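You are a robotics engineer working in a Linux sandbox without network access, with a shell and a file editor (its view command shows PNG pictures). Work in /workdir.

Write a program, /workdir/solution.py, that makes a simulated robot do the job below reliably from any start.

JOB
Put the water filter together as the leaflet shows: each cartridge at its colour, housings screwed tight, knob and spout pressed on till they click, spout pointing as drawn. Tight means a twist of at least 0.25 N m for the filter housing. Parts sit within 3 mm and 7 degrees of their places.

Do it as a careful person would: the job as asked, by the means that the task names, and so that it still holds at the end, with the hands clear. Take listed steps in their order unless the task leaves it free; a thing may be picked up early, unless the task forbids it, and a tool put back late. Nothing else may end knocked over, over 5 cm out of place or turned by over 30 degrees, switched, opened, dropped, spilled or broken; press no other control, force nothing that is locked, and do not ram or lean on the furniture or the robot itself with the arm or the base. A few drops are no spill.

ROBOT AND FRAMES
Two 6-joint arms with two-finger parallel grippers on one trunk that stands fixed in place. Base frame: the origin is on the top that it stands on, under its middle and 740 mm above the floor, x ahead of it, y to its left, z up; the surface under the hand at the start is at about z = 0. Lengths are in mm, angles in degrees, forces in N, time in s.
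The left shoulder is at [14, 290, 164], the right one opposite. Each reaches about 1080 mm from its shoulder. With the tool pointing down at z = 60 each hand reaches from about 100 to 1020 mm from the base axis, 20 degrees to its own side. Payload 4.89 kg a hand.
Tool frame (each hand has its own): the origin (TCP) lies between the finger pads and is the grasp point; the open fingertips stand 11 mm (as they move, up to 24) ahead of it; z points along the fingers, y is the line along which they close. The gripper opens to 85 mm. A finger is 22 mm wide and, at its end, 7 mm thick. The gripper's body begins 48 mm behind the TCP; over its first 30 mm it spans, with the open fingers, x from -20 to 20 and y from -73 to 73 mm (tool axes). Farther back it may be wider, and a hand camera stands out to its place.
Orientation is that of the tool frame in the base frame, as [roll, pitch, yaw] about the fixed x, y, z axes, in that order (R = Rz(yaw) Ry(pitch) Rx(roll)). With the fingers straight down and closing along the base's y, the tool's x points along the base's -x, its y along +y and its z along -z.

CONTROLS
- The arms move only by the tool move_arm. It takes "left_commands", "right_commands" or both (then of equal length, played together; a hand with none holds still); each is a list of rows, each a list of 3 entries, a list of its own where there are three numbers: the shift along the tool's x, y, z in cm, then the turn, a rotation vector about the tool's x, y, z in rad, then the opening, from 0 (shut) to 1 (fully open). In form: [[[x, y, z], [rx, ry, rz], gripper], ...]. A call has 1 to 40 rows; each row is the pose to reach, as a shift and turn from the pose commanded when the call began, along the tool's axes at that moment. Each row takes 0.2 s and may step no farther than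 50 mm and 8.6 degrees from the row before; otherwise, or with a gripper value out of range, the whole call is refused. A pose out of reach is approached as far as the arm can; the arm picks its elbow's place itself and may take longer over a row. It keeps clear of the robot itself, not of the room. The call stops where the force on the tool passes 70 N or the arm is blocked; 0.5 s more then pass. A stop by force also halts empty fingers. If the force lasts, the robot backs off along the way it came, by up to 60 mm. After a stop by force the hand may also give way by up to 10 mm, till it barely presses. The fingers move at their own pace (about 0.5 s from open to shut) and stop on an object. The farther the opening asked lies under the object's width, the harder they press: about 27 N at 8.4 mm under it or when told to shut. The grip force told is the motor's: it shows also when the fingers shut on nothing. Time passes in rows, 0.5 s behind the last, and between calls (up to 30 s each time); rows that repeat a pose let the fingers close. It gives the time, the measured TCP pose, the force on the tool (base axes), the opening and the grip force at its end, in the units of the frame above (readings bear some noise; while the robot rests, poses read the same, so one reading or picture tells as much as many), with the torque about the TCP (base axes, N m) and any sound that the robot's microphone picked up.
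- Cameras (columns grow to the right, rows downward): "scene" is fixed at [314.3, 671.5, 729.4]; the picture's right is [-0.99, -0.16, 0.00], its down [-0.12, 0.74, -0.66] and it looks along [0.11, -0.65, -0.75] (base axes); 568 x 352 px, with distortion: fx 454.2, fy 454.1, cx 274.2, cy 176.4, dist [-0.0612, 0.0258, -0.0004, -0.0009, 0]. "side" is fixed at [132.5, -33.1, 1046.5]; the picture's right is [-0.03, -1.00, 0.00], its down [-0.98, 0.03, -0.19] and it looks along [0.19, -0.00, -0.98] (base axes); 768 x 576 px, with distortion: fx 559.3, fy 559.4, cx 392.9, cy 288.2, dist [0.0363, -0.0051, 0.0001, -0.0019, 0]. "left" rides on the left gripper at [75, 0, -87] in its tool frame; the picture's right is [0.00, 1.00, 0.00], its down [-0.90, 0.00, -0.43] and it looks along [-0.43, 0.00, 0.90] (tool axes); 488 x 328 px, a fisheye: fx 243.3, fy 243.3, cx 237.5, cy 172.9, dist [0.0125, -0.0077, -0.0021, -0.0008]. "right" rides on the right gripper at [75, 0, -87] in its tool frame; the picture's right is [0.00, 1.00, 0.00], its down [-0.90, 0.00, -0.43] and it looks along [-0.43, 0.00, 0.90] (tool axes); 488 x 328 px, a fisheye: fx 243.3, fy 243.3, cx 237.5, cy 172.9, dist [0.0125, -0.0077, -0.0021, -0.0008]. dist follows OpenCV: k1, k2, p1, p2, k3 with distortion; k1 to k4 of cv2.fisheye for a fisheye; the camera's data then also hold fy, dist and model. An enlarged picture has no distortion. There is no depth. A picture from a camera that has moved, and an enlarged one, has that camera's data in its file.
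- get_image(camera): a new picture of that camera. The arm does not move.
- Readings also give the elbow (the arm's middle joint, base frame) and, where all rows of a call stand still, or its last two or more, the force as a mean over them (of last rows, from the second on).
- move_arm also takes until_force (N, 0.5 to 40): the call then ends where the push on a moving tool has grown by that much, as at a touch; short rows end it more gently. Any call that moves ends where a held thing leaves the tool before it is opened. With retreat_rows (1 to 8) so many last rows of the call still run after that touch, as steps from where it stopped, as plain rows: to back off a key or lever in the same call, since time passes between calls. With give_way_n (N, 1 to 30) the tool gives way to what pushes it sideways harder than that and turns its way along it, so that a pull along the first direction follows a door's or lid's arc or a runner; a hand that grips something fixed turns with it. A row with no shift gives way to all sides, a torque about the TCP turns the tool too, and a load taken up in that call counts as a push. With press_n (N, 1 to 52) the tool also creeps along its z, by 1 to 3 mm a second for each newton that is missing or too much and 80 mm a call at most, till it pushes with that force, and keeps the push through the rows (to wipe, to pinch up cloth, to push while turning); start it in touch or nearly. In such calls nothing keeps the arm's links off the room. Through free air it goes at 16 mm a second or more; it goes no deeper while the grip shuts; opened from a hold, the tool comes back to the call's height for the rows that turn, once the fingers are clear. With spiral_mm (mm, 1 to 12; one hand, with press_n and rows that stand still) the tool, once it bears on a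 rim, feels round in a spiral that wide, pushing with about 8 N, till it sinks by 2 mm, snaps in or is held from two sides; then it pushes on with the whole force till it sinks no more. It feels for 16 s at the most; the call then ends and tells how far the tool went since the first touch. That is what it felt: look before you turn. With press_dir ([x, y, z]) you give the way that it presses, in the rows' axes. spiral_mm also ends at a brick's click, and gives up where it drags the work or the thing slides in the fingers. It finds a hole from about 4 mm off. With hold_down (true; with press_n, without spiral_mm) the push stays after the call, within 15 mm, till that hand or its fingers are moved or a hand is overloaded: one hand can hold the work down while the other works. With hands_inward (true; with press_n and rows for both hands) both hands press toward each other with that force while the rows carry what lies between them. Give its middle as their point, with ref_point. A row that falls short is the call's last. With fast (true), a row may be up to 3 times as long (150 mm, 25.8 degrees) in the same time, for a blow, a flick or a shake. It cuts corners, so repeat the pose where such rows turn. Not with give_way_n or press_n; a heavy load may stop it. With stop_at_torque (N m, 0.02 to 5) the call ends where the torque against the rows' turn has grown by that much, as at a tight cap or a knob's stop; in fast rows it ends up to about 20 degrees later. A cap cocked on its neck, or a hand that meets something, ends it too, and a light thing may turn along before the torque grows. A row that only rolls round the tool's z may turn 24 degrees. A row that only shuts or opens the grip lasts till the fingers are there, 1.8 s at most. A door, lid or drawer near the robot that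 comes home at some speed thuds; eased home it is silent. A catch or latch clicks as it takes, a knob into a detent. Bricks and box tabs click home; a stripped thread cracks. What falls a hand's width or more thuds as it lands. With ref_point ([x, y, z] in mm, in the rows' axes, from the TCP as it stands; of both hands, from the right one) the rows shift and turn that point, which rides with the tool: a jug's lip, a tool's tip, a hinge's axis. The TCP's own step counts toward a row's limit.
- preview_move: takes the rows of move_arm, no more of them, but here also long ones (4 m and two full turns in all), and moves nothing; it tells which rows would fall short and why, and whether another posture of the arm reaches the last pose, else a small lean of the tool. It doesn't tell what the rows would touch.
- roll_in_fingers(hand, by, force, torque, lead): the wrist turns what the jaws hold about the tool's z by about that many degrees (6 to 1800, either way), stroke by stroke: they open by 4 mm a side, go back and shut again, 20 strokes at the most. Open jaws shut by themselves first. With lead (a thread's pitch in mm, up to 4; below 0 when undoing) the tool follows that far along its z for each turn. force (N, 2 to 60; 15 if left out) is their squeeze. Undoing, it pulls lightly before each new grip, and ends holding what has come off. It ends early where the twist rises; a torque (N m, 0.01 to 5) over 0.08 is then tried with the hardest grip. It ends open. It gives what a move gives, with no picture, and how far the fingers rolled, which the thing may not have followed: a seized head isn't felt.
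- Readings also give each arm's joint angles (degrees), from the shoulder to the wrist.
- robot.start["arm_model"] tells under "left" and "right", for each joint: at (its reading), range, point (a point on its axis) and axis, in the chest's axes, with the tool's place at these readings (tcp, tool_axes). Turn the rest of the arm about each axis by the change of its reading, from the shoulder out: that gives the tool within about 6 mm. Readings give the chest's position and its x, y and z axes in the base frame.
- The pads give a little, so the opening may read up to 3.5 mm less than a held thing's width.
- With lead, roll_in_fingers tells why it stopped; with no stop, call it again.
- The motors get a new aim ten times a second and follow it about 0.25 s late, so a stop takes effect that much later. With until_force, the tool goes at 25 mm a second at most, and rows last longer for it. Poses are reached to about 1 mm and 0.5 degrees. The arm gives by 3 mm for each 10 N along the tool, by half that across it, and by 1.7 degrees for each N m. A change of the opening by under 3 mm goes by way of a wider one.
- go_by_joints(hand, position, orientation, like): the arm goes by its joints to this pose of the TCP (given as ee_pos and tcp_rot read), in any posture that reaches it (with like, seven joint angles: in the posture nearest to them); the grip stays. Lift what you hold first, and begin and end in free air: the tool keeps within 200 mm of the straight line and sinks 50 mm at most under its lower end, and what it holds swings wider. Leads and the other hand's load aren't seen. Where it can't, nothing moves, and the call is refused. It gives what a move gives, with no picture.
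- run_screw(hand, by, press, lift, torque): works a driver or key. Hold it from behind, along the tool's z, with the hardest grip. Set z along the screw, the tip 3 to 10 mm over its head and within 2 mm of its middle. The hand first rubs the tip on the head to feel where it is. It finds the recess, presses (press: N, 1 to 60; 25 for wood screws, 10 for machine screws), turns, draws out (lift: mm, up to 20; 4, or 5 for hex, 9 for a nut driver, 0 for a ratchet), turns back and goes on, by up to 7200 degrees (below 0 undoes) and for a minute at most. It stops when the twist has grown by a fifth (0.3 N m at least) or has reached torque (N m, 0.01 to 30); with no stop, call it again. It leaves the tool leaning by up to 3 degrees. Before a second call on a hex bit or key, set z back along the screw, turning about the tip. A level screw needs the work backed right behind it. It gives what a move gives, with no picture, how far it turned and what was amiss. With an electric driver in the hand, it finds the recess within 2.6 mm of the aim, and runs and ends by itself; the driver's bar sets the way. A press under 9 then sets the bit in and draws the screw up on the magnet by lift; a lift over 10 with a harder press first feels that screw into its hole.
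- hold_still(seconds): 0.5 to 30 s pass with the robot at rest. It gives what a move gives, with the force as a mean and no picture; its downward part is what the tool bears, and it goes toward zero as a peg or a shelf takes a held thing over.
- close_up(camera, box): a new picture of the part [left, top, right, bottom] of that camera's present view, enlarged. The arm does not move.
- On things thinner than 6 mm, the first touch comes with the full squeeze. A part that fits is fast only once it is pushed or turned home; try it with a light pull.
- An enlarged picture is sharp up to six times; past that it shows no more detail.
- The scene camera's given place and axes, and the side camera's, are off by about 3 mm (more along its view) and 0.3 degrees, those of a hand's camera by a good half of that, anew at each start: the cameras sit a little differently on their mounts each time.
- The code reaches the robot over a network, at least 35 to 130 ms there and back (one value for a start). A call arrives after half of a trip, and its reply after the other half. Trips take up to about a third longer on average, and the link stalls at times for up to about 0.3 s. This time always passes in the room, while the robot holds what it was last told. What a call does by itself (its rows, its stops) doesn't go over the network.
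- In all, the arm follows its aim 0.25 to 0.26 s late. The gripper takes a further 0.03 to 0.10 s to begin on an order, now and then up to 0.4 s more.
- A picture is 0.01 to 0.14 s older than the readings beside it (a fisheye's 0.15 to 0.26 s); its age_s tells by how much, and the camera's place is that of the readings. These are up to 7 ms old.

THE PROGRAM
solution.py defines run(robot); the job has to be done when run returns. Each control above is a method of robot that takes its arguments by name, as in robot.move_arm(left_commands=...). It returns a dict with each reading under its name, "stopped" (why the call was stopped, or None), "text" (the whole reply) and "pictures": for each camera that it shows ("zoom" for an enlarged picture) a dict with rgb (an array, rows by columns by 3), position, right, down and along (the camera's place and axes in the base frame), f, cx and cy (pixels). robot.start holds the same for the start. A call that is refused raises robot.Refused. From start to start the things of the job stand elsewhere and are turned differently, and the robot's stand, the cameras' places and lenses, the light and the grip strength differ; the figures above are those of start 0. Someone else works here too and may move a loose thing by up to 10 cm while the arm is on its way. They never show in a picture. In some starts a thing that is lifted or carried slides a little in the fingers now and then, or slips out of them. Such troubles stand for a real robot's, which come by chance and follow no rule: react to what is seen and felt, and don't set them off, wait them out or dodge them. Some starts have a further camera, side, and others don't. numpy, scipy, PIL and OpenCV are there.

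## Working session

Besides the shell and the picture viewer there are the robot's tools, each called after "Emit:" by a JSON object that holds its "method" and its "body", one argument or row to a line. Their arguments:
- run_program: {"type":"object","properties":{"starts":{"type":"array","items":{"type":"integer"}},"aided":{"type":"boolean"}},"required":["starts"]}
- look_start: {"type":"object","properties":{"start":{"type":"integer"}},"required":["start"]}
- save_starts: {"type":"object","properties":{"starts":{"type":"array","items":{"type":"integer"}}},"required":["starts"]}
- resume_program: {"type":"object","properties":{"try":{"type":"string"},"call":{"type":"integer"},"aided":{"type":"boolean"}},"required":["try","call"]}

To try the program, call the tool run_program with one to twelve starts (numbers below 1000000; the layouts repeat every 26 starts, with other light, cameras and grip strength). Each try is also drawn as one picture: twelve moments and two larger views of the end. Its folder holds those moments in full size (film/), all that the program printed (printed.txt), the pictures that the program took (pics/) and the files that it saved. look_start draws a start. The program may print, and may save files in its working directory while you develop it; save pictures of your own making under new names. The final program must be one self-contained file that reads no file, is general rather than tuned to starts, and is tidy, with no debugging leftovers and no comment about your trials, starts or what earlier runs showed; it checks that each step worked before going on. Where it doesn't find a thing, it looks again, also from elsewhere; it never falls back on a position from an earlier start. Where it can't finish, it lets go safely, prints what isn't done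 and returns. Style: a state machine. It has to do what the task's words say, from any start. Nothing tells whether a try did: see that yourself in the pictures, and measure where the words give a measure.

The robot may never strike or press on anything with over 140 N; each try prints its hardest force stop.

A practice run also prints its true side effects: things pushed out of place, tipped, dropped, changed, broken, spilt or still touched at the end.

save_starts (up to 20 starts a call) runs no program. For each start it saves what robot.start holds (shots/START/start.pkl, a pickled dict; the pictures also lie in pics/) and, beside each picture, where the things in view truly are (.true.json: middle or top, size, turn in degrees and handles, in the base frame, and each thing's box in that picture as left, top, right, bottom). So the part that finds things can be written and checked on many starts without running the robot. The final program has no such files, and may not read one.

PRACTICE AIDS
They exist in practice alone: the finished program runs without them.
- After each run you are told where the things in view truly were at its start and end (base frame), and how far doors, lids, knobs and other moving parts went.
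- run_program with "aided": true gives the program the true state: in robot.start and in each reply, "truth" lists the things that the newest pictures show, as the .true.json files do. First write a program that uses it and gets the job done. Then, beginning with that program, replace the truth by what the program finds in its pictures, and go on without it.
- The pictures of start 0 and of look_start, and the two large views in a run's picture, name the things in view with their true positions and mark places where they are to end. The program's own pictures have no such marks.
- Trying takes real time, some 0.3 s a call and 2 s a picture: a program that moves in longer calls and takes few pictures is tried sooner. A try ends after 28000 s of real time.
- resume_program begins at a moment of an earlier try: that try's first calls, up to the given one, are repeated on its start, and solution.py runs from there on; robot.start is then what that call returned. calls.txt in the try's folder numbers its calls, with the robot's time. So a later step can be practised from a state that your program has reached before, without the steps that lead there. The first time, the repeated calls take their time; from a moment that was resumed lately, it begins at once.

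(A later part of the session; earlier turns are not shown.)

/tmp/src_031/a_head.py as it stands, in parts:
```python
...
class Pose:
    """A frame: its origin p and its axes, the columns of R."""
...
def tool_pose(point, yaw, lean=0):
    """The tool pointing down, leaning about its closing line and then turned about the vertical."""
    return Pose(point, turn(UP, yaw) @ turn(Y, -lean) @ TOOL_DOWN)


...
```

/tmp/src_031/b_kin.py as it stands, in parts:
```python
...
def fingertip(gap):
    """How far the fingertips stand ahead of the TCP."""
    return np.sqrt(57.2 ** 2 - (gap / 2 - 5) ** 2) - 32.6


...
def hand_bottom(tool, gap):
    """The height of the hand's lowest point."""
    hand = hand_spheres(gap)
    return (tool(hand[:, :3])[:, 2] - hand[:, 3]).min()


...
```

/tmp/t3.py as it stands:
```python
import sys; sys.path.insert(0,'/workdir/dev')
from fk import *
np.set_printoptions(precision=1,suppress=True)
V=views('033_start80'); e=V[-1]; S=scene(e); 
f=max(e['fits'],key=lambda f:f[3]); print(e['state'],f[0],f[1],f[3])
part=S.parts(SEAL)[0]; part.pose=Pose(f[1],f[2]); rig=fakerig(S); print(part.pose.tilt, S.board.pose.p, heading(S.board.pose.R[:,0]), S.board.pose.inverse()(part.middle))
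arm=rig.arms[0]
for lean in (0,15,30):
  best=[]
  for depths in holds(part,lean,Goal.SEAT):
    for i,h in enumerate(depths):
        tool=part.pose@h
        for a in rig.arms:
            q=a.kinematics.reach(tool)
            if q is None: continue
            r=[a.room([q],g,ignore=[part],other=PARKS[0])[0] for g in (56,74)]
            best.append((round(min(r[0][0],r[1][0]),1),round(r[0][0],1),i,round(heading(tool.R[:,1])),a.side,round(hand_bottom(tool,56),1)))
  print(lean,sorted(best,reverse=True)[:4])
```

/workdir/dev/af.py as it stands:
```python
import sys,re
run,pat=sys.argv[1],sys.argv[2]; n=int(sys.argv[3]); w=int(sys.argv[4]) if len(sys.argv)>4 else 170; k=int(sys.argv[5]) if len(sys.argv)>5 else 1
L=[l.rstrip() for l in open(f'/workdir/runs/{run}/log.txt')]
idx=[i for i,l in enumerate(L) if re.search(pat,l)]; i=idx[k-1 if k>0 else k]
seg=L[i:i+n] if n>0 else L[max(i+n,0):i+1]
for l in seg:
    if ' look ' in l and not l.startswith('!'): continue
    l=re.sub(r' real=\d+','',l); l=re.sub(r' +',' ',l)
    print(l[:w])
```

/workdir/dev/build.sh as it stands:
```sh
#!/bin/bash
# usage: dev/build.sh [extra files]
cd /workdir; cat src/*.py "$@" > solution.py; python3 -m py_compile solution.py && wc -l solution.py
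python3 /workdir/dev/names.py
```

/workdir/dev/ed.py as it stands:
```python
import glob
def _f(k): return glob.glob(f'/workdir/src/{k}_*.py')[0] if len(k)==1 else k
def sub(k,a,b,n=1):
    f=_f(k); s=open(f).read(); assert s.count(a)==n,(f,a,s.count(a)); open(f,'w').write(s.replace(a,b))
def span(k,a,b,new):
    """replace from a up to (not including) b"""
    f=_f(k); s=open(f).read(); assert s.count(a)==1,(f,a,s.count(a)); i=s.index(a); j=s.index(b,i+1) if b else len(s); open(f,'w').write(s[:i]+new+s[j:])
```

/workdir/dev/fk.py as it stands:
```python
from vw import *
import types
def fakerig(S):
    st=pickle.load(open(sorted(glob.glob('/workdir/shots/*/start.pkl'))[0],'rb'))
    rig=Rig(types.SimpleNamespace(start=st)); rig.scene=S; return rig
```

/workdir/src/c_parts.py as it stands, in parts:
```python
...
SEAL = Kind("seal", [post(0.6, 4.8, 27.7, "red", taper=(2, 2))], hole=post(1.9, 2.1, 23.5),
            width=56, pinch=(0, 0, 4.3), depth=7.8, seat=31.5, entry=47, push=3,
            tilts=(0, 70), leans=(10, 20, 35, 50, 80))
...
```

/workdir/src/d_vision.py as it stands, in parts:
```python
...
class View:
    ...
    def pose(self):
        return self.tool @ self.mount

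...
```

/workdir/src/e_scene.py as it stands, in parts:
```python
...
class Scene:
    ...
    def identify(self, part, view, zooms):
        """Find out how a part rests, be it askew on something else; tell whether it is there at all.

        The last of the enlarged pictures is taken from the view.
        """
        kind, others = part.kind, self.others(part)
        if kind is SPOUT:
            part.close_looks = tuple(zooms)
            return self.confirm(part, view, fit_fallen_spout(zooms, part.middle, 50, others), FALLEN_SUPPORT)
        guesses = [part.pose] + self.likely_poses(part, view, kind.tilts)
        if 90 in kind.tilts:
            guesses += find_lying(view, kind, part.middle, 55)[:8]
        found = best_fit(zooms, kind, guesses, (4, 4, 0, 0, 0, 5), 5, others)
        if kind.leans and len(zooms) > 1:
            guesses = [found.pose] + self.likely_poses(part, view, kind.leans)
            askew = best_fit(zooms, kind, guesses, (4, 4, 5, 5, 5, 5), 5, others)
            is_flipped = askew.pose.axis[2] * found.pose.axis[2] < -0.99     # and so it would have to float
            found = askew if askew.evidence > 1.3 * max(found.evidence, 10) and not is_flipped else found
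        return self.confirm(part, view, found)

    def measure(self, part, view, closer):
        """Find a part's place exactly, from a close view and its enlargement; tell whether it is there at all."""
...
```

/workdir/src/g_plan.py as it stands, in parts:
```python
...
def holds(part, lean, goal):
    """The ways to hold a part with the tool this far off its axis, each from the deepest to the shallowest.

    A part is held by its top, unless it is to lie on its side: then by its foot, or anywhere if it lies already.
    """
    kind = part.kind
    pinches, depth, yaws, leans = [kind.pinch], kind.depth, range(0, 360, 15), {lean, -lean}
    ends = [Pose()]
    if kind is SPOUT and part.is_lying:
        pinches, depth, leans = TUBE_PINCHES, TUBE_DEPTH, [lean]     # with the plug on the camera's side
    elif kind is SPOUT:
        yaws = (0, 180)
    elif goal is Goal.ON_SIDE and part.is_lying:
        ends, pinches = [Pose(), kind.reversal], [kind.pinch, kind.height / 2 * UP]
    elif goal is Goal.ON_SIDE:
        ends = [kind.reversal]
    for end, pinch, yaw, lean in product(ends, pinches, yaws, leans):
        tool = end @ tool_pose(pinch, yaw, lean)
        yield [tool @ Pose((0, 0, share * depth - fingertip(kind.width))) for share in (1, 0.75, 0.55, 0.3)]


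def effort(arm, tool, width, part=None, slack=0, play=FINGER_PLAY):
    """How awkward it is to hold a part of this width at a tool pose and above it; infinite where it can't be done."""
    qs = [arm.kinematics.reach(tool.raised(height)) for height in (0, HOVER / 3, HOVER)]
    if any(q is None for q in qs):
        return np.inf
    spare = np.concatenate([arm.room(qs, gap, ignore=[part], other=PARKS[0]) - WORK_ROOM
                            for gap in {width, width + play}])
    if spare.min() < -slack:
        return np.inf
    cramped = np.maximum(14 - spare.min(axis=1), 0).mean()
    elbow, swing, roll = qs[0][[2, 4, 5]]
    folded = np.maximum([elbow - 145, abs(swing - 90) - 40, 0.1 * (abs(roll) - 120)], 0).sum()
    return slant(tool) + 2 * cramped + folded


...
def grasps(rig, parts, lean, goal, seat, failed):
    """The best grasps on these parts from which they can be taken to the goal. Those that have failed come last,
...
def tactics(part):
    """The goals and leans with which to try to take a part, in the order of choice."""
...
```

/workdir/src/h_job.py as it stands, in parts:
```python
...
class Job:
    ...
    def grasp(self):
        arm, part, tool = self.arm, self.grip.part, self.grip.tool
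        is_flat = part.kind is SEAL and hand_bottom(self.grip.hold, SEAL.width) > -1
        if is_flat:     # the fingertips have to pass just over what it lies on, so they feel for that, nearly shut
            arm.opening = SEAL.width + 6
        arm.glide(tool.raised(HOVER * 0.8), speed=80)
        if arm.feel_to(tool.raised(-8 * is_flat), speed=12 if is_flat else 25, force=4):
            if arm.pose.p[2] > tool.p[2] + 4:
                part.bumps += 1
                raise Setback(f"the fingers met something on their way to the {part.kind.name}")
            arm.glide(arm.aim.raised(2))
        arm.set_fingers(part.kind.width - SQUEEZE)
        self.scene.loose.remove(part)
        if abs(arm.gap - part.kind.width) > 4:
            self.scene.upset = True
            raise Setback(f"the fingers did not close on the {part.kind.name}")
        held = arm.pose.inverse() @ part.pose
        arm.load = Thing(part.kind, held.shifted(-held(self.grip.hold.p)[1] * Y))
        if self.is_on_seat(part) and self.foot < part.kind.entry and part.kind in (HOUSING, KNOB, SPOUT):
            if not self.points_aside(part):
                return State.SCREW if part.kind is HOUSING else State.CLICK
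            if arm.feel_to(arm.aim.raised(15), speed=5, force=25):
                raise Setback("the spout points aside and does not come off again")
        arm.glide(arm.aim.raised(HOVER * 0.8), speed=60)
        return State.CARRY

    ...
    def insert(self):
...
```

```bash
cd /workdir; cat > /tmp/e6.py <<'EOF'
import sys; sys.path.insert(0,'/workdir/dev')
from ed import *
span('g', "    for end, pinch, yaw, lean in product(ends", "\n\ndef effort", '''    offsets = [(0, share) for share in (1, 0.75, 0.55, 0.3)]
    if kind is SEAL:    # where it leans on something, the pads' edges will do
        offsets += product((7, -7), (0.75, 0.3))
    for end, pinch, yaw, lean in product(ends, pinches, yaws, leans):
        tool = end @ tool_pose(pinch, yaw, lean)
        yield [tool @ Pose((aside, 0, share * depth - fingertip(kind.width))) for aside, share in offsets]
''')
sub('g', "each from the deepest to the shallowest.", "each from the firmest to the slightest.")
sub('h', "hand_bottom(self.grip.hold, SEAL.width) > -1", "hand_bottom(self.grip.hold, SEAL.width) > -2")
sub('e', '''and not is_flipped else found
''', '''and not is_flipped else found
        if kind is SEAL and found.pose.tilt < 7:
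            found.pose = Pose(found.pose.p)
''')
EOF
python3 /tmp/e6.py; python3 /tmp/t3.py; cat >> /tmp/t3.py <<'EOF'
seat=S.base.pose@Pose((50,0,SEAL.seat))
for goal,lean in tactics(part):
    g=grasps(rig,[part],lean,goal,seat,[])
    print(goal,lean,[(round(x.cost),x.hold.p) for x in g[:2]])
    if g: break
EOF
python3 /tmp/t3.py | tail -2
```

```text
inspect seal [314.7 197.4   6.8] 0.7904610683526447
14.010915324682532 [234.8 145.1   0. ] 60.540925451362355 [ 84.8 -44.4   9.2]
0 [(np.float64(-2.0), np.float64(-2.0), 5, 119, 'right', np.float64(1.9)), (np.float64(-2.0), np.float64(-2.0), 5, 119, 'left', np.float64(1.9)), (np.float64(-4.0), np.float64(-2.9), 5, 134, 'right', np.float64(1.2)), (np.float64(-4.0), np.float64(-2.9), 5, 134, 'left', np.float64(1.2))]
15 [(np.float64(1.4), np.float64(1.4), 7, 104, 'right', np.float64(3.1)), (np.float64(1.4), np.float64(1.4), 7, 104, 'left', np.float64(3.1)), (np.float64(0.2), np.float64(0.2), 3, 89, 'right', np.float64(4.4)), (np.float64(0.2), np.float64(0.2), 3, 89, 'left', np.float64(4.4))]
30 [(np.float64(2.0), np.float64(4.7), 7, 60, 'right', np.float64(8.3)), (np.float64(2.0), np.float64(4.7), 7, 60, 'left', np.float64(8.3)), (np.float64(1.2), np.float64(4.5), 6, 60, 'right', np.float64(4.9)), (np.float64(1.2), np.float64(4.5), 6, 60, 'left', np.float64(4.9))]
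Goal.UPRIGHT 0 []
Goal.UPRIGHT 30 [(170, array([-2.6, -0.7, 22.9])), (177, array([-2.6, -0.7, 22.9]))]
```

```bash
cd /workdir; dev/build.sh dev/debug.py
```

```text
2327 solution.py
unused globals []
unused methods []
unknown attrs set()
```

Emit:
{"method": "run_program", "body": {
  "starts": [100,101,102,103,104,105,106,107,108,109,110,111]
}}

```text
start 100: the program ran to its end; ended at 588 s after 262 calls; force stops 0; side effects: none; picture: runs/034_start100/film.png
truly, at the start (base frame, mm): filter seal middle [273.0, 250.0, 20.0], turned 67.0 degrees; sediment cartridge middle [570.0, 481.0, 45.0], turned 176.0 degrees; filter seal middle [244.0, 182.0, 20.0], turned 67.0 degrees; carbon cartridge middle [433.0, 436.0, 45.0], turned 121.0 degrees; filter seal middle [214.0, 113.0, 20.0], turned 67.0 degrees; mineral cartridge middle [318.0, 402.0, 45.0], turned -136.0 degrees; filter housing middle [314.0, -124.0, 59.0], turned -27.0 degrees; filter housing middle [236.0, -243.0, 59.0], turned 30.0 degrees; filter housing middle [281.0, -40.0, 59.0], turned 90.0 degrees; filter spout middle [454.0, -217.0, 101.0], turned -59.0 degrees; filter tap knob middle [320.0, 28.0, 12.0], turned -94.0 degrees; spout holder middle [439.0, -192.0, 23.0], turned -84.0 degrees; water filter leaflet middle [662.0, 141.0, 133.0], turned -93.0 degrees; water filter base middle [413.0, 130.0, 32.0], turned -90.0 degrees; tall plate hoop middle [506.0, -480.0, 64.0], turned -90.0 degrees
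truly, at the end (base frame, mm): filter seal middle [402.0, 80.0, 33.0], turned 23.0 degrees; sediment cartridge middle [402.0, 250.0, 92.0], turned 162.0 degrees; filter seal middle [402.0, 165.0, 33.0], turned 23.0 degrees; carbon cartridge middle [403.0, 165.0, 92.0], turned 123.0 degrees; filter seal middle [403.0, 250.0, 33.0], turned 22.0 degrees; mineral cartridge middle [403.0, 80.0, 92.0], turned -136.0 degrees; filter housing middle [402.0, 165.0, 93.0], turned 21.0 degrees; filter housing middle [403.0, 80.0, 93.0], turned 51.0 degrees; filter housing middle [402.0, 250.0, 93.0], turned 113.0 degrees; filter spout middle [428.0, -35.0, 114.0], turned -87.0 degrees; filter tap knob middle [375.0, -8.0, 47.0], turned -64.0 degrees
The water filter is assembled.
t 588.0 real 1066 calls 262

start 101: the program ran to its end; ended at 710 s after 312 calls; force stops 0; side effects: none; picture: runs/034_start101/film.png
truly, at the start (base frame, mm): filter seal middle [238.0, 219.0, 20.0], turned 71.0 degrees; sediment cartridge middle [282.0, 321.0, 45.0], turned -89.0 degrees; filter seal middle [213.0, 148.0, 20.0], turned 71.0 degrees; carbon cartridge middle [457.0, 325.0, 45.0], turned 60.0 degrees; filter seal middle [189.0, 77.0, 20.0], turned 71.0 degrees; mineral cartridge middle [370.0, 313.0, 45.0], turned -87.0 degrees; filter housing middle [240.0, -159.0, 59.0], turned -158.0 degrees; filter housing middle [236.0, -293.0, 59.0], turned -16.0 degrees; filter housing middle [374.0, -154.0, 59.0], turned -90.0 degrees; filter spout middle [549.0, -250.0, 101.0], turned -70.0 degrees; filter tap knob middle [136.0, -30.0, 12.0], turned -100.0 degrees; water filter leaflet middle [616.0, 101.0, 133.0], turned -89.0 degrees; spout holder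 middle [540.0, -223.0, 23.0], turned -95.0 degrees; water filter base middle [363.0, 80.0, 32.0], turned -90.0 degrees; seal board middle [213.0, 148.0, 9.0], turned -109.0 degrees; tall plate hoop middle [456.0, -530.0, 64.0], turned -90.0 degrees
truly, at the end (base frame, mm): filter seal middle [352.0, 28.0, 33.0], turned 27.0 degrees; sediment cartridge middle [354.0, 198.0, 92.0], turned -104.0 degrees; filter seal middle [353.0, 114.0, 33.0], turned 161.0 degrees; carbon cartridge middle [354.0, 114.0, 92.0], turned 60.0 degrees; filter seal middle [353.0, 198.0, 33.0], turned 23.0 degrees; mineral cartridge middle [353.0, 29.0, 92.0], turned -102.0 degrees; filter housing middle [354.0, 199.0, 93.0], turned -167.0 degrees; filter housing middle [352.0, 29.0, 93.0], turned 31.0 degrees; filter housing middle [353.0, 114.0, 93.0], turned -129.0 degrees; filter spout middle [375.0, -87.0, 114.0], turned -91.0 degrees; filter tap knob middle [324.0, -59.0, 47.0], turned -101.0 degrees
The water filter is assembled.
t 709.8 real 1242 calls 312

start 102: the program ran to its end; ended at 649 s after 296 calls; force stops 0; side effects: none; picture: runs/034_start102/film.png
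truly, at the start (base frame, mm): filter seal middle [225.0, 344.0, 20.0], turned 81.0 degrees; sediment cartridge middle [404.0, 465.0, 45.0], turned -134.0 degrees; filter seal middle [213.0, 270.0, 20.0], turned 81.0 degrees; carbon cartridge middle [397.0, 398.0, 45.0], turned 154.0 degrees; filter seal middle [201.0, 196.0, 20.0], turned 81.0 degrees; mineral cartridge middle [209.0, 428.0, 45.0], turned 4.0 degrees; filter housing middle [119.0, -81.0, 59.0], turned 109.0 degrees; filter housing middle [365.0, -147.0, 59.0], turned 96.0 degrees; filter housing middle [297.0, -46.0, 59.0], turned 85.0 degrees; filter spout middle [528.0, -114.0, 101.0], turned -67.0 degrees; filter tap knob middle [208.0, 116.0, 12.0], turned -151.0 degrees; spout holder middle [516.0, -87.0, 23.0], turned -92.0 degrees; water filter leaflet middle [608.0, 231.0, 133.0], turned -91.0 degrees; water filter base middle [363.0, 180.0, 32.0], turned -90.0 degrees; seal board middle [213.0, 270.0, 9.0], turned -99.0 degrees
truly, at the end (base frame, mm): sediment cartridge middle [353.0, 299.0, 92.0], turned -164.0 degrees; filter seal middle [352.0, 214.0, 33.0], turned 5.0 degrees; carbon cartridge middle [354.0, 214.0, 92.0], turned 152.0 degrees; filter seal middle [353.0, 300.0, 33.0], turned 21.0 degrees; mineral cartridge middle [354.0, 129.0, 92.0], turned -130.0 degrees; filter housing middle [353.0, 299.0, 93.0], turned 97.0 degrees; filter housing middle [353.0, 129.0, 93.0], turned -81.0 degrees; filter housing middle [353.0, 214.0, 93.0], turned 106.0 degrees; filter spout middle [376.0, 14.0, 114.0], turned -92.0 degrees; filter tap knob middle [325.0, 41.0, 47.0], turned -165.0 degrees
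check: the base is not where it was
The water filter is assembled.
t 649.3 real 1142 calls 296

start 103: the program ran to its end; ended at 676 s after 303 calls; force stops 0; side effects: none; picture: runs/034_start103/film.png
truly, at the start (base frame, mm): filter seal middle [129.0, 298.0, 20.0], turned 96.0 degrees; sediment cartridge middle [322.0, 464.0, 45.0], turned 167.0 degrees; filter seal middle [137.0, 223.0, 20.0], turned 96.0 degrees; carbon cartridge middle [413.0, 238.0, 45.0], turned 115.0 degrees; filter seal middle [145.0, 149.0, 20.0], turned 96.0 degrees; mineral cartridge middle [219.0, 398.0, 45.0], turned 64.0 degrees; filter housing middle [4.0, 92.0, 59.0], turned -10.0 degrees; filter housing middle [178.0, -138.0, 59.0], turned -60.0 degrees; filter housing middle [199.0, -3.0, 59.0], turned 118.0 degrees; filter spout middle [286.0, -213.0, 101.0], turned -86.0 degrees; filter tap knob middle [127.0, 0.0, 12.0], turned 102.0 degrees; water filter leaflet middle [559.0, 190.0, 133.0], turned -91.0 degrees; water filter base middle [313.0, 180.0, 32.0], turned -90.0 degrees; spout holder middle [284.0, -184.0, 23.0], turned -111.0 degrees; seal board middle [137.0, 223.0, 9.0], turned -84.0 degrees
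truly, at the end (base frame, mm): filter seal middle [303.0, 130.0, 33.0], turned 6.0 degrees; sediment cartridge middle [305.0, 300.0, 92.0], turned 167.0 degrees; filter seal middle [304.0, 215.0, 33.0], turned 21.0 degrees; carbon cartridge middle [304.0, 216.0, 92.0], turned 116.0 degrees; filter seal middle [304.0, 300.0, 33.0], turned 7.0 degrees; mineral cartridge middle [304.0, 131.0, 92.0], turned 18.0 degrees; filter housing middle [303.0, 130.0, 93.0], turned 157.0 degrees; filter housing middle [305.0, 300.0, 93.0], turned -69.0 degrees; filter housing middle [304.0, 215.0, 93.0], turned 79.0 degrees; filter spout middle [326.0, 14.0, 114.0], turned -93.0 degrees; filter tap knob middle [275.0, 42.0, 47.0], turned -79.0 degrees
The water filter is assembled.
t 676.4 real 1191 calls 303

start 104: the program ran to its end; ended at 792 s after 405 calls; force stops 0; side effects: none; picture: runs/034_start104/film.png
truly, at the start (base frame, mm): filter seal middle [230.0, 135.0, 20.0], turned 110.0 degrees; sediment cartridge middle [355.0, 342.0, 45.0], turned 109.0 degrees; filter seal middle [256.0, 64.0, 20.0], turned 110.0 degrees; carbon cartridge middle [513.0, 153.0, 45.0], turned 80.0 degrees; filter seal middle [281.0, -6.0, 20.0], turned 110.0 degrees; mineral cartridge middle [368.0, 238.0, 45.0], turned -97.0 degrees; filter housing middle [257.0, -235.0, 59.0], turned 13.0 degrees; filter housing middle [266.0, -335.0, 59.0], turned -7.0 degrees; filter housing middle [368.0, -203.0, 59.0], turned -31.0 degrees; filter spout middle [448.0, -347.0, 101.0], turned -60.0 degrees; filter tap knob middle [292.0, -147.0, 12.0], turned -73.0 degrees; spout holder middle [433.0, -322.0, 23.0], turned -85.0 degrees; tall plate hoop middle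 [506.0, -580.0, 64.0], turned -90.0 degrees; water filter leaflet middle [661.0, 56.0, 133.0], turned -91.0 degrees; tall plate hoop middle [464.0, -580.0, 64.0], turned -90.0 degrees; tall plate hoop middle [422.0, -580.0, 64.0], turned -90.0 degrees
truly, at the end (base frame, mm): filter seal middle [402.0, 65.0, 33.0], turned 154.0 degrees; sediment cartridge middle [403.0, 150.0, 92.0], turned 110.0 degrees; filter seal middle [402.0, 149.0, 33.0], turned 154.0 degrees; carbon cartridge middle [404.0, 64.0, 92.0], turned 80.0 degrees; filter seal middle [403.0, -21.0, 33.0], turned 169.0 degrees; mineral cartridge middle [404.0, -21.0, 92.0], turned 164.0 degrees; filter housing middle [403.0, 65.0, 93.0], turned -101.0 degrees; filter housing middle [404.0, -20.0, 93.0], turned -78.0 degrees; filter housing middle [403.0, 150.0, 93.0], turned -45.0 degrees; filter spout middle [428.0, -136.0, 114.0], turned -90.0 degrees; filter tap knob middle [376.0, -109.0, 47.0], turned -58.0 degrees
grasp: the green cartridge slipped out of the fingers
grasp: the housing slipped out of the fingers
The water filter is assembled.
t 792.4 real 1312 calls 405

start 105: the program ran to its end; ended at 700 s after 317 calls; force stops 0; side effects: none; picture: runs/034_start105/film.png
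truly, at the start (base frame, mm): filter seal middle [275.0, 183.0, 20.0], turned 70.0 degrees; sediment cartridge middle [459.0, 297.0, 45.0], turned -115.0 degrees; filter seal middle [250.0, 113.0, 20.0], turned 70.0 degrees; carbon cartridge middle [364.0, 296.0, 45.0], turned -101.0 degrees; filter seal middle [225.0, 42.0, 20.0], turned 70.0 degrees; mineral cartridge middle [426.0, 366.0, 45.0], turned -71.0 degrees; filter housing middle [204.0, -219.0, 59.0], turned 5.0 degrees; filter housing middle [326.0, -338.0, 59.0], turned 22.0 degrees; filter housing middle [290.0, -165.0, 59.0], turned -64.0 degrees; filter spout middle [495.0, -338.0, 101.0], turned -71.0 degrees; filter tap knob middle [166.0, -60.0, 12.0], turned -107.0 degrees; spout holder middle [486.0, -310.0, 23.0], turned -96.0 degrees; water filter leaflet middle [631.0, 15.0, 133.0], turned -83.0 degrees; tall plate hoop middle [506.0, -580.0, 64.0], turned -90.0 degrees; tall plate hoop middle [464.0, -580.0, 64.0], turned -90.0 degrees; tall plate hoop middle [422.0, -580.0, 64.0], turned -90.0 degrees
truly, at the end (base frame, mm): filter seal middle [403.0, -21.0, 33.0], turned 35.0 degrees; sediment cartridge middle [402.0, 148.0, 92.0], turned -175.0 degrees; filter seal middle [401.0, 148.0, 33.0], turned 11.0 degrees; carbon cartridge middle [402.0, 64.0, 92.0], turned -101.0 degrees; filter seal middle [402.0, 63.0, 33.0], turned 161.0 degrees; mineral cartridge middle [403.0, -21.0, 92.0], turned -78.0 degrees; filter housing middle [402.0, -21.0, 93.0], turned 26.0 degrees; filter housing middle [402.0, 64.0, 93.0], turned 56.0 degrees; filter housing middle [402.0, 149.0, 93.0], turned -76.0 degrees; filter spout middle [427.0, -137.0, 114.0], turned -89.0 degrees; filter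 tap knob middle [375.0, -110.0, 47.0], turned -152.0 degrees
align: the base is not where it was
The water filter is assembled.
t 700.2 real 1204 calls 317

start 106: the program ran to its end; ended at 732 s after 340 calls; force stops 0; side effects: none; picture: runs/034_start106/film.png
truly, at the start (base frame, mm): filter seal middle [272.0, 210.0, 20.0], turned 61.0 degrees; sediment cartridge middle [435.0, 365.0, 45.0], turned -126.0 degrees; filter seal middle [235.0, 144.0, 20.0], turned 61.0 degrees; carbon cartridge middle [584.0, 423.0, 45.0], turned -154.0 degrees; filter seal middle [198.0, 79.0, 20.0], turned 61.0 degrees; mineral cartridge middle [293.0, 376.0, 45.0], turned 126.0 degrees; filter housing middle [247.0, -111.0, 59.0], turned 94.0 degrees; filter housing middle [367.0, -249.0, 59.0], turned 120.0 degrees; filter housing middle [375.0, -149.0, 59.0], turned 125.0 degrees; filter spout middle [549.0, -219.0, 101.0], turned -39.0 degrees; filter tap knob middle [306.0, -11.0, 12.0], turned 164.0 degrees; spout holder middle [526.0, -201.0, 23.0], turned -64.0 degrees; water filter leaflet middle [638.0, 146.0, 133.0], turned -90.0 degrees; tall plate hoop middle [506.0, -480.0, 64.0], turned -90.0 degrees; tall plate hoop middle [464.0, -480.0, 64.0], turned -90.0 degrees; tall plate hoop middle [422.0, -480.0, 64.0], turned -90.0 degrees
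truly, at the end (base frame, mm): filter seal middle [403.0, 80.0, 33.0], turned 12.0 degrees; sediment cartridge middle [404.0, 250.0, 92.0], turned -126.0 degrees; filter seal middle [402.0, 164.0, 33.0], turned 14.0 degrees; carbon cartridge middle [403.0, 165.0, 92.0], turned -140.0 degrees; filter seal middle [403.0, 250.0, 33.0], turned 15.0 degrees; mineral cartridge middle [402.0, 80.0, 92.0], turned 125.0 degrees; filter housing middle [404.0, 249.0, 93.0], turned 133.0 degrees; filter housing middle [403.0, 164.0, 93.0], turned 79.0 degrees; filter housing middle [403.0, 79.0, 93.0], turned 34.0 degrees; filter spout middle [425.0, -36.0, 114.0], turned -92.0 degrees; filter tap knob middle [374.0, -8.0, 47.0], turned -166.0 degrees
carry: the housing slipped out of the fingers
The water filter is assembled.
t 732.4 real 1262 calls 340

start 107: the program ran to its end; ended at 715 s after 310 calls; force stops 0; side effects: none; picture: runs/034_start107/film.png
truly, at the start (base frame, mm): filter seal middle [209.0, 189.0, 20.0], turned 81.0 degrees; sediment cartridge middle [476.0, 439.0, 45.0], turned 20.0 degrees; filter seal middle [196.0, 115.0, 20.0], turned 81.0 degrees; carbon cartridge middle [463.0, 318.0, 45.0], turned -68.0 degrees; filter seal middle [184.0, 41.0, 20.0], turned 81.0 degrees; mineral cartridge middle [344.0, 313.0, 45.0], turned -95.0 degrees; filter housing middle [217.0, -166.0, 59.0], turned 51.0 degrees; filter housing middle [271.0, -305.0, 59.0], turned 21.0 degrees; filter housing middle [323.0, -177.0, 59.0], turned 79.0 degrees; filter spout middle [475.0, -278.0, 101.0], turned -71.0 degrees; filter tap knob middle [116.0, -45.0, 12.0], turned 155.0 degrees; water filter leaflet middle [619.0, 100.0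, 133.0], turned -90.0 degrees; spout holder middle [466.0, -251.0, 23.0], turned -96.0 degrees; tall plate hoop middle [456.0, -530.0, 64.0], turned -90.0 degrees; tall plate hoop middle [414.0, -530.0, 64.0], turned -90.0 degrees; water filter base middle [363.0, 80.0, 32.0], turned -90.0 degrees
truly, at the end (base frame, mm): filter seal middle [349.0, 28.0, 33.0], turned 10.0 degrees; sediment cartridge middle [353.0, 198.0, 92.0], turned 13.0 degrees; filter seal middle [352.0, 198.0, 33.0], turned 20.0 degrees; carbon cartridge middle [351.0, 113.0, 92.0], turned -69.0 degrees; filter seal middle [351.0, 112.0, 33.0], turned 143.0 degrees; mineral cartridge middle [350.0, 28.0, 92.0], turned -96.0 degrees; filter housing middle [352.0, 198.0, 93.0], turned 40.0 degrees; filter housing middle [350.0, 28.0, 93.0], turned 39.0 degrees; filter housing middle [351.0, 113.0, 93.0], turned 103.0 degrees; filter spout middle [373.0, -88.0, 114.0], turned -90.0 degrees; filter tap knob middle [321.0, -60.0, 47.0], turned 4.0 degrees
The water filter is assembled.
t 714.9 real 1279 calls 310

start 108: the program ran to its end; ended at 596 s after 263 calls; force stops 0; side effects: none; picture: runs/034_start108/film.png
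truly, at the start (base frame, mm): filter seal middle [275.0, 312.0, 20.0], turned 90.0 degrees; sediment cartridge middle [450.0, 488.0, 45.0], turned 30.0 degrees; filter seal middle [275.0, 237.0, 20.0], turned 90.0 degrees; carbon cartridge middle [506.0, 386.0, 45.0], turned 169.0 degrees; filter seal middle [275.0, 162.0, 20.0], turned 90.0 degrees; mineral cartridge middle [440.0, 398.0, 45.0], turned 166.0 degrees; filter housing middle [203.0, -86.0, 59.0], turned -62.0 degrees; filter housing middle [296.0, -131.0, 59.0], turned 110.0 degrees; filter housing middle [383.0, -73.0, 59.0], turned -173.0 degrees; filter spout middle [581.0, -111.0, 101.0], turned -87.0 degrees; filter tap knob middle [265.0, 10.0, 12.0], turned 170.0 degrees; spout holder middle [580.0, -82.0, 23.0], turned -112.0 degrees; water filter leaflet middle [663.0, 230.0, 133.0], turned -90.0 degrees; water filter base middle [413.0, 180.0, 32.0], turned -90.0 degrees; seal board middle [275.0, 237.0, 9.0], turned -90.0 degrees
truly, at the end (base frame, mm): filter seal middle [403.0, 129.0, 33.0], turned 31.0 degrees; sediment cartridge middle [403.0, 300.0, 92.0], turned 31.0 degrees; filter seal middle [402.0, 216.0, 33.0], turned 148.0 degrees; carbon cartridge middle [403.0, 215.0, 92.0], turned 169.0 degrees; filter seal middle [403.0, 301.0, 33.0], turned 164.0 degrees; mineral cartridge middle [403.0, 129.0, 92.0], turned 166.0 degrees; filter housing middle [403.0, 300.0, 93.0], turned -10.0 degrees; filter housing middle [403.0, 130.0, 93.0], turned 128.0 degrees; filter housing middle [403.0, 215.0, 93.0], turned 148.0 degrees; filter spout middle [426.0, 15.0, 114.0], turned -92.0 degrees; filter tap knob middle [375.0, 42.0, 47.0], turned -10.0 degrees
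The water filter is assembled.
t 596.3 real 1064 calls 263

start 109: the program ran to its end; ended at 752 s after 363 calls; force stops 0; side effects: none; picture: runs/034_start109/film.png
truly, at the start (base frame, mm): filter seal middle [203.0, 235.0, 20.0], turned 104.0 degrees; sediment cartridge middle [376.0, 409.0, 45.0], turned -38.0 degrees; filter seal middle [221.0, 162.0, 20.0], turned 104.0 degrees; carbon cartridge middle [400.0, 325.0, 45.0], turned 149.0 degrees; filter seal middle [239.0, 89.0, 20.0], turned 104.0 degrees; mineral cartridge middle [209.0, 323.0, 45.0], turned 82.0 degrees; filter housing middle [207.0, -190.0, 59.0], turned 105.0 degrees; filter housing middle [292.0, -286.0, 59.0], turned -2.0 degrees; filter housing middle [301.0, -156.0, 59.0], turned -72.0 degrees; filter spout middle [452.0, -258.0, 101.0], turned -100.0 degrees; filter tap knob middle [163.0, -45.0, 12.0], turned -90.0 degrees; water filter leaflet middle [598.0, 225.0, 133.0], turned -88.0 degrees; spout holder middle [457.0, -230.0, 23.0], turned -125.0 degrees; tall plate hoop middle [456.0, -530.0, 64.0], turned -90.0 degrees; water filter base middle [363.0, 80.0, 32.0], turned -90.0 degrees; tall plate hoop middle [414.0, -530.0, 64.0], turned -90.0 degrees
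truly, at the end (base frame, mm): filter seal middle [353.0, 28.0, 33.0], turned -1.0 degrees; sediment cartridge middle [353.0, 198.0, 92.0], turned -37.0 degrees; filter seal middle [354.0, 113.0, 33.0], turned 146.0 degrees; carbon cartridge middle [353.0, 113.0, 92.0], turned 133.0 degrees; filter seal middle [354.0, 197.0, 33.0], turned 147.0 degrees; mineral cartridge middle [353.0, 28.0, 92.0], turned 82.0 degrees; filter housing middle [353.0, 113.0, 93.0], turned 61.0 degrees; filter housing middle [353.0, 28.0, 93.0], turned -40.0 degrees; filter housing middle [354.0, 198.0, 93.0], turned -112.0 degrees; filter spout middle [375.0, -88.0, 114.0], turned -92.0 degrees; filter tap knob middle [324.0, -60.0, 47.0], turned -76.0 degrees
grasp: the housing slipped out of the fingers
The water filter is assembled.
t 751.6 real 1215 calls 363

start 110: the program ran to its end; ended at 696 s after 306 calls; force stops 0; side effects: none; picture: runs/034_start110/film.png
truly, at the start (base frame, mm): filter seal middle [139.0, 208.0, 20.0], turned 96.0 degrees; sediment cartridge middle [192.0, 507.0, 45.0], turned -105.0 degrees; filter seal middle [147.0, 133.0, 20.0], turned 96.0 degrees; carbon cartridge middle [351.0, 408.0, 45.0], turned -99.0 degrees; filter seal middle [155.0, 58.0, 20.0], turned 96.0 degrees; mineral cartridge middle [139.0, 315.0, 45.0], turned -156.0 degrees; filter housing middle [112.0, -161.0, 59.0], turned -129.0 degrees; filter housing middle [209.0, -284.0, 59.0], turned -155.0 degrees; filter housing middle [266.0, -188.0, 59.0], turned 162.0 degrees; filter spout middle [386.0, -210.0, 101.0], turned -86.0 degrees; filter tap knob middle [170.0, -21.0, 12.0], turned -61.0 degrees; water filter leaflet middle [560.0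, 40.0, 133.0], turned -93.0 degrees; spout holder middle [385.0, -181.0, 23.0], turned -112.0 degrees; water filter base middle [313.0, 80.0, 32.0], turned -90.0 degrees
truly, at the end (base frame, mm): filter seal middle [302.0, 29.0, 33.0], turned 8.0 degrees; sediment cartridge middle [302.0, 199.0, 92.0], turned -57.0 degrees; filter seal middle [302.0, 114.0, 33.0], turned 156.0 degrees; carbon cartridge middle [303.0, 114.0, 92.0], turned -100.0 degrees; filter seal middle [303.0, 198.0, 33.0], turned 149.0 degrees; mineral cartridge middle [303.0, 29.0, 92.0], turned 100.0 degrees; filter housing middle [303.0, 114.0, 93.0], turned -105.0 degrees; filter housing middle [303.0, 29.0, 93.0], turned 1.0 degrees; filter housing middle [303.0, 199.0, 93.0], turned 150.0 degrees; filter spout middle [327.0, -87.0, 114.0], turned -91.0 degrees; filter tap knob middle [275.0, -59.0, 47.0], turned -105.0 degrees
carry: the housing slipped out of the fingers
The water filter is assembled.
t 696.1 real 1114 calls 306

start 111: the program ran to its end; ended at 652 s after 272 calls; force stops 0; side effects: none; picture: runs/034_start111/film.png
truly, at the start (base frame, mm): filter seal middle [259.0, 277.0, 20.0], turned 94.0 degrees; sediment cartridge middle [339.0, 529.0, 45.0], turned 56.0 degrees; filter seal middle [264.0, 203.0, 20.0], turned 94.0 degrees; carbon cartridge middle [499.0, 406.0, 45.0], turned -95.0 degrees; filter seal middle [268.0, 128.0, 20.0], turned 94.0 degrees; mineral cartridge middle [297.0, 401.0, 45.0], turned 172.0 degrees; filter housing middle [281.0, -13.0, 59.0], turned -94.0 degrees; filter housing middle [305.0, -150.0, 59.0], turned 136.0 degrees; filter housing middle [409.0, -55.0, 59.0], turned 91.0 degrees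; filter spout middle [522.0, -175.0, 101.0], turned -87.0 degrees; filter tap knob middle [269.0, 51.0, 12.0], turned 118.0 degrees; water filter leaflet middle [630.0, 152.0, 133.0], turned -85.0 degrees; spout holder middle [520.0, -146.0, 23.0], turned -112.0 degrees; water filter base middle [413.0, 180.0, 32.0], turned -90.0 degrees
truly, at the end (base frame, mm): filter seal middle [404.0, 130.0, 33.0], turned 16.0 degrees; sediment cartridge middle [404.0, 300.0, 92.0], turned 56.0 degrees; filter seal middle [403.0, 216.0, 33.0], turned 152.0 degrees; carbon cartridge middle [404.0, 215.0, 92.0], turned -95.0 degrees; filter seal middle [403.0, 300.0, 33.0], turned 153.0 degrees; mineral cartridge middle [404.0, 131.0, 92.0], turned 157.0 degrees; filter housing middle [403.0, 301.0, 93.0], turned -60.0 degrees; filter housing middle [404.0, 131.0, 93.0], turned 156.0 degrees; filter housing middle [403.0, 216.0, 93.0], turned 55.0 degrees; filter spout middle [427.0, 15.0, 114.0], turned -93.0 degrees; filter tap knob middle [376.0, 42.0, 47.0], turned 73.0 degrees
The water filter is assembled.
t 652.2 real 1200 calls 272
```

```bash
cd /workdir; python3 dev/af.py 034_start102 'base is not where' -7 170; python3 dev/af.py 034_start105 'base is not where' -6 170; grep -h -A1 "^CHECK \[2 " runs/034_start102/log.txt >/dev/null; grep -A3 "^CHECK \[2 " runs/034_start102/log.txt | cut -c1-140; grep -h "'torque': 0.4" runs/034_start*/log.txt | sed -E 's/.*gap [0-9.]+ //; s/[0-9]+(\.[0-9]+)?/N/g' | sort | uniq -c | cut -c1-330; grep -h "'torque': 0.4" runs/034_start100/log.txt | head -1 | cut -c100-600
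```

```text
 #242 l0 {'hand': 'left', 'by': 1500, 'force': 20, 'torque': 0.4, 'lead': 3} [353.6, 128.6, 141.0] [-179.2, 0.2, 97.8] F [-0.1, -0.2, 0.4] Mz 0.03 gap 68.4 fingers rolled
RELEASE [8 housing sb1] t=582 #242
 #243 l1 [353.5, 128.6, 140.9] [-179.2, 0.2, 97.8] F [-0.8, 0.7, -0.2] Mz 0.0 gap 73.4
 #245 l6 [353.9, 129.1, 200.9] [-179.2, 0.2, 97.8] F [0.1, -0.4, -0.8] Mz 0.02 gap 73.4
CHECK [8 housing sb1] t=585 #245
 fit v47 base sup 0.28 ev 15 at [353.7 177.8 0. ] moved [ 0.2 -0.4 0. ] turned 0.2 (1)
!!! check Setback the base is not where it was
 #298 r7 [425.1, -112.1, 202.0] [179.9, -0.1, 89.7] F [0.2, -0.4, -0.1] Mz 0.0 gap 9.9
ALIGN [10 spout sb0] t=676 #298
 fit v63 spout HELD sup 0.88 ev 146 at [ 424.6 -110.5 72.5] moved [-1.1 0.2 1.9] turned 0.3 (1)
 fit v62 base sup 0.24 ev 30 at [401.6 27.7 -0. ] moved [-0.4 -1.5 0. ] turned 0.1 (1)
!!! align Setback the base is not where it was
CHECK [2 seal sb0] t=160 real=311 #100
   #101 look 25
     fit v25 base sup 0.66 ev 145 at [354.9 178.8   0. ] moved [0.1 0.  0. ] turned 0.0   (1)
     fit v25 seal sup 0.94 ev 32 at [354.  128.5  30. ] moved [-1.  -0.3 -1.5] turned 0.1   (1)
     27 fingers rolled: N | strokes: N
     33 fingers rolled: N | strokes: N | stopped: the twist at the wrist rose to the torque asked for
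      3 head pan, tilt: [-N, N] | fingers rolled: N | strokes: N
      3 head pan, tilt: [-N, N] | fingers rolled: N | strokes: N | stopped: the twist at the wrist rose to the torque asked for
] [-179.9, 0.0, 19.5] F [0.2, -0.9, -0.4] Mz 0.0 gap 67.7 fingers rolled: 1060.0 | strokes: 7
```

View /workdir/runs/034_start102/film.png

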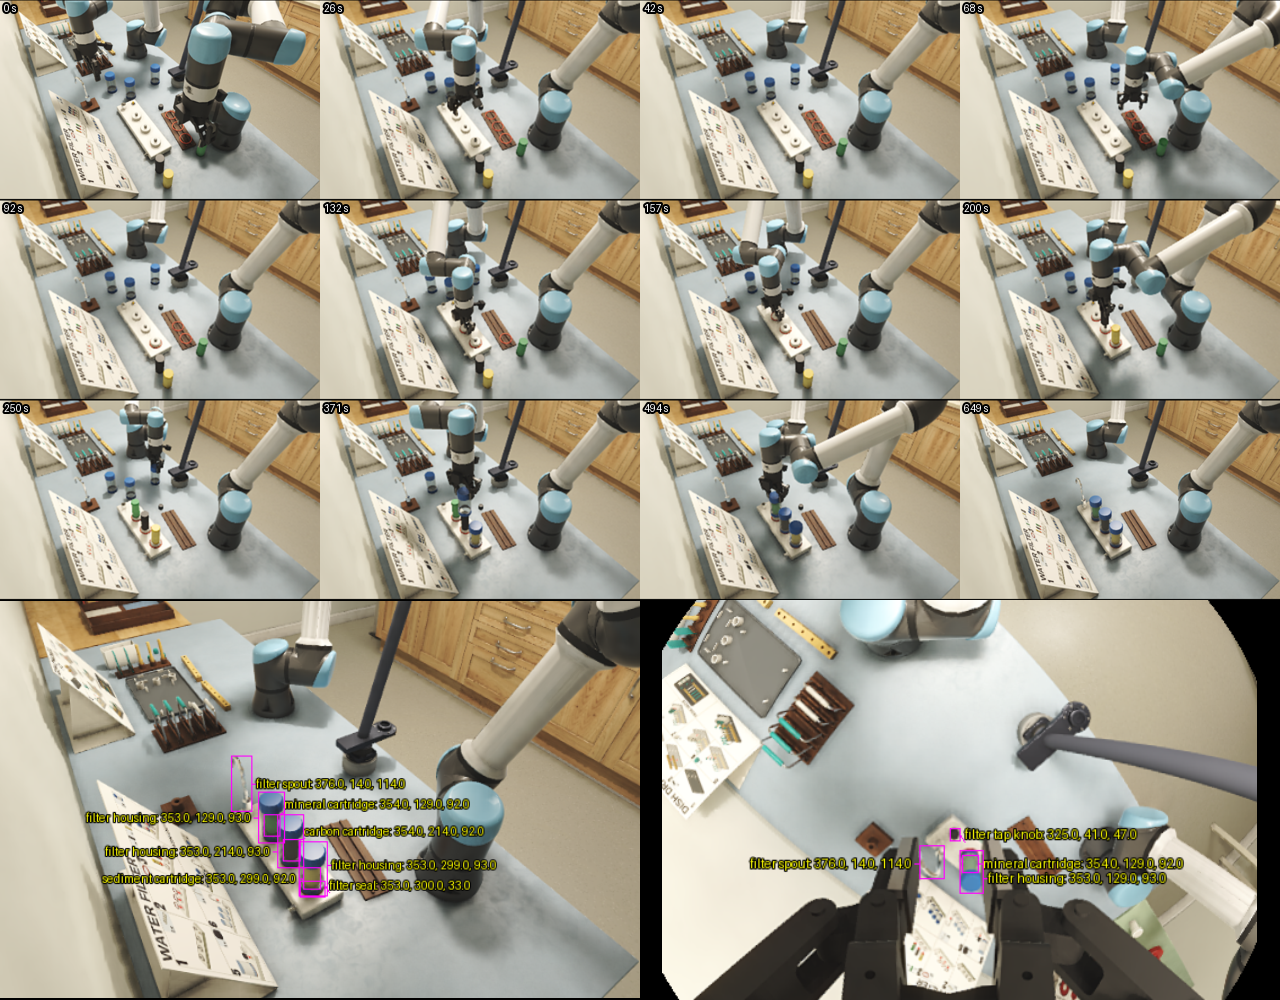

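```bash
cd /workdir && cat dev/build.sh && dev/build.sh && wc -l solution.py && python3 -m py_compile solution.py && grep -n -i -E "truth|debug|start [0-9]|trial|\brun [0-9]|pickle|open\(|imwrite|\.save\(|TODO|XXX|earlier|practice" solution.py | head -20; awk 'length>120' solution.py | wc -l; python3 -m pyflakes solution.py 2>&1 | head
```

```text
#!/bin/bash
# usage: dev/build.sh [extra files]
cd /workdir; cat src/*.py "$@" > solution.py; python3 -m py_compile solution.py && wc -l solution.py
python3 /workdir/dev/names.py
2242 solution.py
unused globals []
unused methods []
unknown attrs set()
2242 solution.py
1624:    def is_open(shift):
1630:        pushes = takewhile(lambda count: is_open(count * way), (0.2, 0.5, 1, 2, 3, 4))
1969:    def reopen(self):
0
python3.13: No module named pyflakes
```

```bash
cd /workdir && sed -n 1,140p solution.py
```

```text
"""Assemble the water filter: seals, cartridges, housings, knob and spout, in the leaflet's order.

Everything is located with the hand cameras, by fitting the outlines of the known parts to the
pictures. A small planner chooses the arm and the grasp, and a state machine takes one part at a
time from finding it to checking its seat. Lengths are in mm, angles in degrees.
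"""
import re
from contextlib import suppress
from dataclasses import dataclass
from enum import Enum, auto
from functools import cached_property
from itertools import islice, permutations, product, takewhile

import cv2
import numpy as np
from scipy.ndimage import gaussian_filter1d
from scipy.spatial.transform import Rotation

# ---------------------------------------------------------------------------------------------
# Geometry
# ---------------------------------------------------------------------------------------------

X, Y, UP = np.eye(3)
TOOL_DOWN = np.diag([-1.0, 1.0, -1.0])


def vec(*values):
    return np.array(values, float)


def norm(v):
    return np.sqrt(np.einsum("...i,...i", v, v))


def unit(v):
    return v / np.maximum(norm(v), 1e-9)[..., None]


def turn(axis, degrees):
    return Rotation.from_rotvec(np.radians(degrees) * axis).as_matrix()


def turn_vector(matrix):
    return Rotation.from_matrix(matrix).as_rotvec()


def turn_angle(matrix):
    return np.degrees(norm(turn_vector(matrix)))


def turn_onto(a, b):
    """The smallest rotation that takes direction a to direction b."""
    axis = np.cross(a, b)
    angle = np.degrees(np.arctan2(norm(axis), a @ b))
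    return turn(unit(axis) if norm(axis) > 1e-9 else X, angle)


def heading(v):
    return np.degrees(np.arctan2(v[1], v[0]))


def circle(radius, z, count=48):
    a = np.linspace(0, 2 * np.pi, count, endpoint=False)
    return np.stack([radius * np.cos(a), radius * np.sin(a), np.full(count, z)], axis=1)


def corners(xs, ys, zs):
    return np.array(list(product(xs, ys, zs)), float)


class Pose:
    """A frame: its origin p and its axes, the columns of R."""

    def __init__(self, p=(0, 0, 0), R=np.eye(3)):
        self.p, self.R = np.array(p, float), R

    def __matmul__(self, other):
        return Pose(self(other.p), self.R @ other.R)

    def __call__(self, points):
        return np.asarray(points) @ self.R.T + self.p

    def inverse(self):
        return Pose(-self.R.T @ self.p, self.R.T)

    def shifted(self, shift):
        return Pose(self.p + shift, self.R)

    def raised(self, height):
        return self.shifted(height * UP)

    @property
    def axis(self):
        return self.R[:, 2]

    @property
    def tilt(self):
        return np.degrees(np.arccos(np.clip(self.R[2, 2], -1, 1)))


def between(a, b, share):
    return Pose(a.p + share * (b.p - a.p), a.R @ Rotation.from_rotvec(share * turn_vector(a.R.T @ b.R)).as_matrix())


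def is_close(a, b):
    return norm(a.p - b.p) < 15 and turn_angle(a.R.T @ b.R) < 10


def nudge(values):
    """The pose for a shift and a rotation vector in degrees."""
    return Pose(values[:3], Rotation.from_rotvec(np.radians(values[3:])).as_matrix())


def upright(point, yaw=0):
    return Pose(point, turn(UP, yaw))


def tool_pose(point, yaw, lean=0):
    """The tool pointing down, leaning about its closing line and then turned about the vertical."""
    return Pose(point, turn(UP, yaw) @ turn(Y, -lean) @ TOOL_DOWN)


class Solid:
    """A box (three half sizes) or a cylinder (radius and half length) about a pose.

    Its hull, the points that make up its outline, may be given where it has rounded edges.
    """

    def __init__(self, pose, half, colour=None, hull=None):
        self.pose, self.half, self.colour = pose, vec(*half), colour
        if hull is None and len(half) == 2:
            hull = np.r_[circle(half[0], -half[1]), circle(half[0], half[1])]
        self.hull = pose(corners(*np.outer(half, (-1, 1))) if hull is None else hull)

    def distance(self, points):
        d = np.abs(self.pose.inverse()(points))
        if len(self.half) == 2:
            d = np.stack([np.hypot(d[..., 0], d[..., 1]), d[..., 2]], axis=-1)
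        d = d - self.half
        return norm(np.maximum(d, 0)) + np.minimum(d.max(axis=-1), 0)
```

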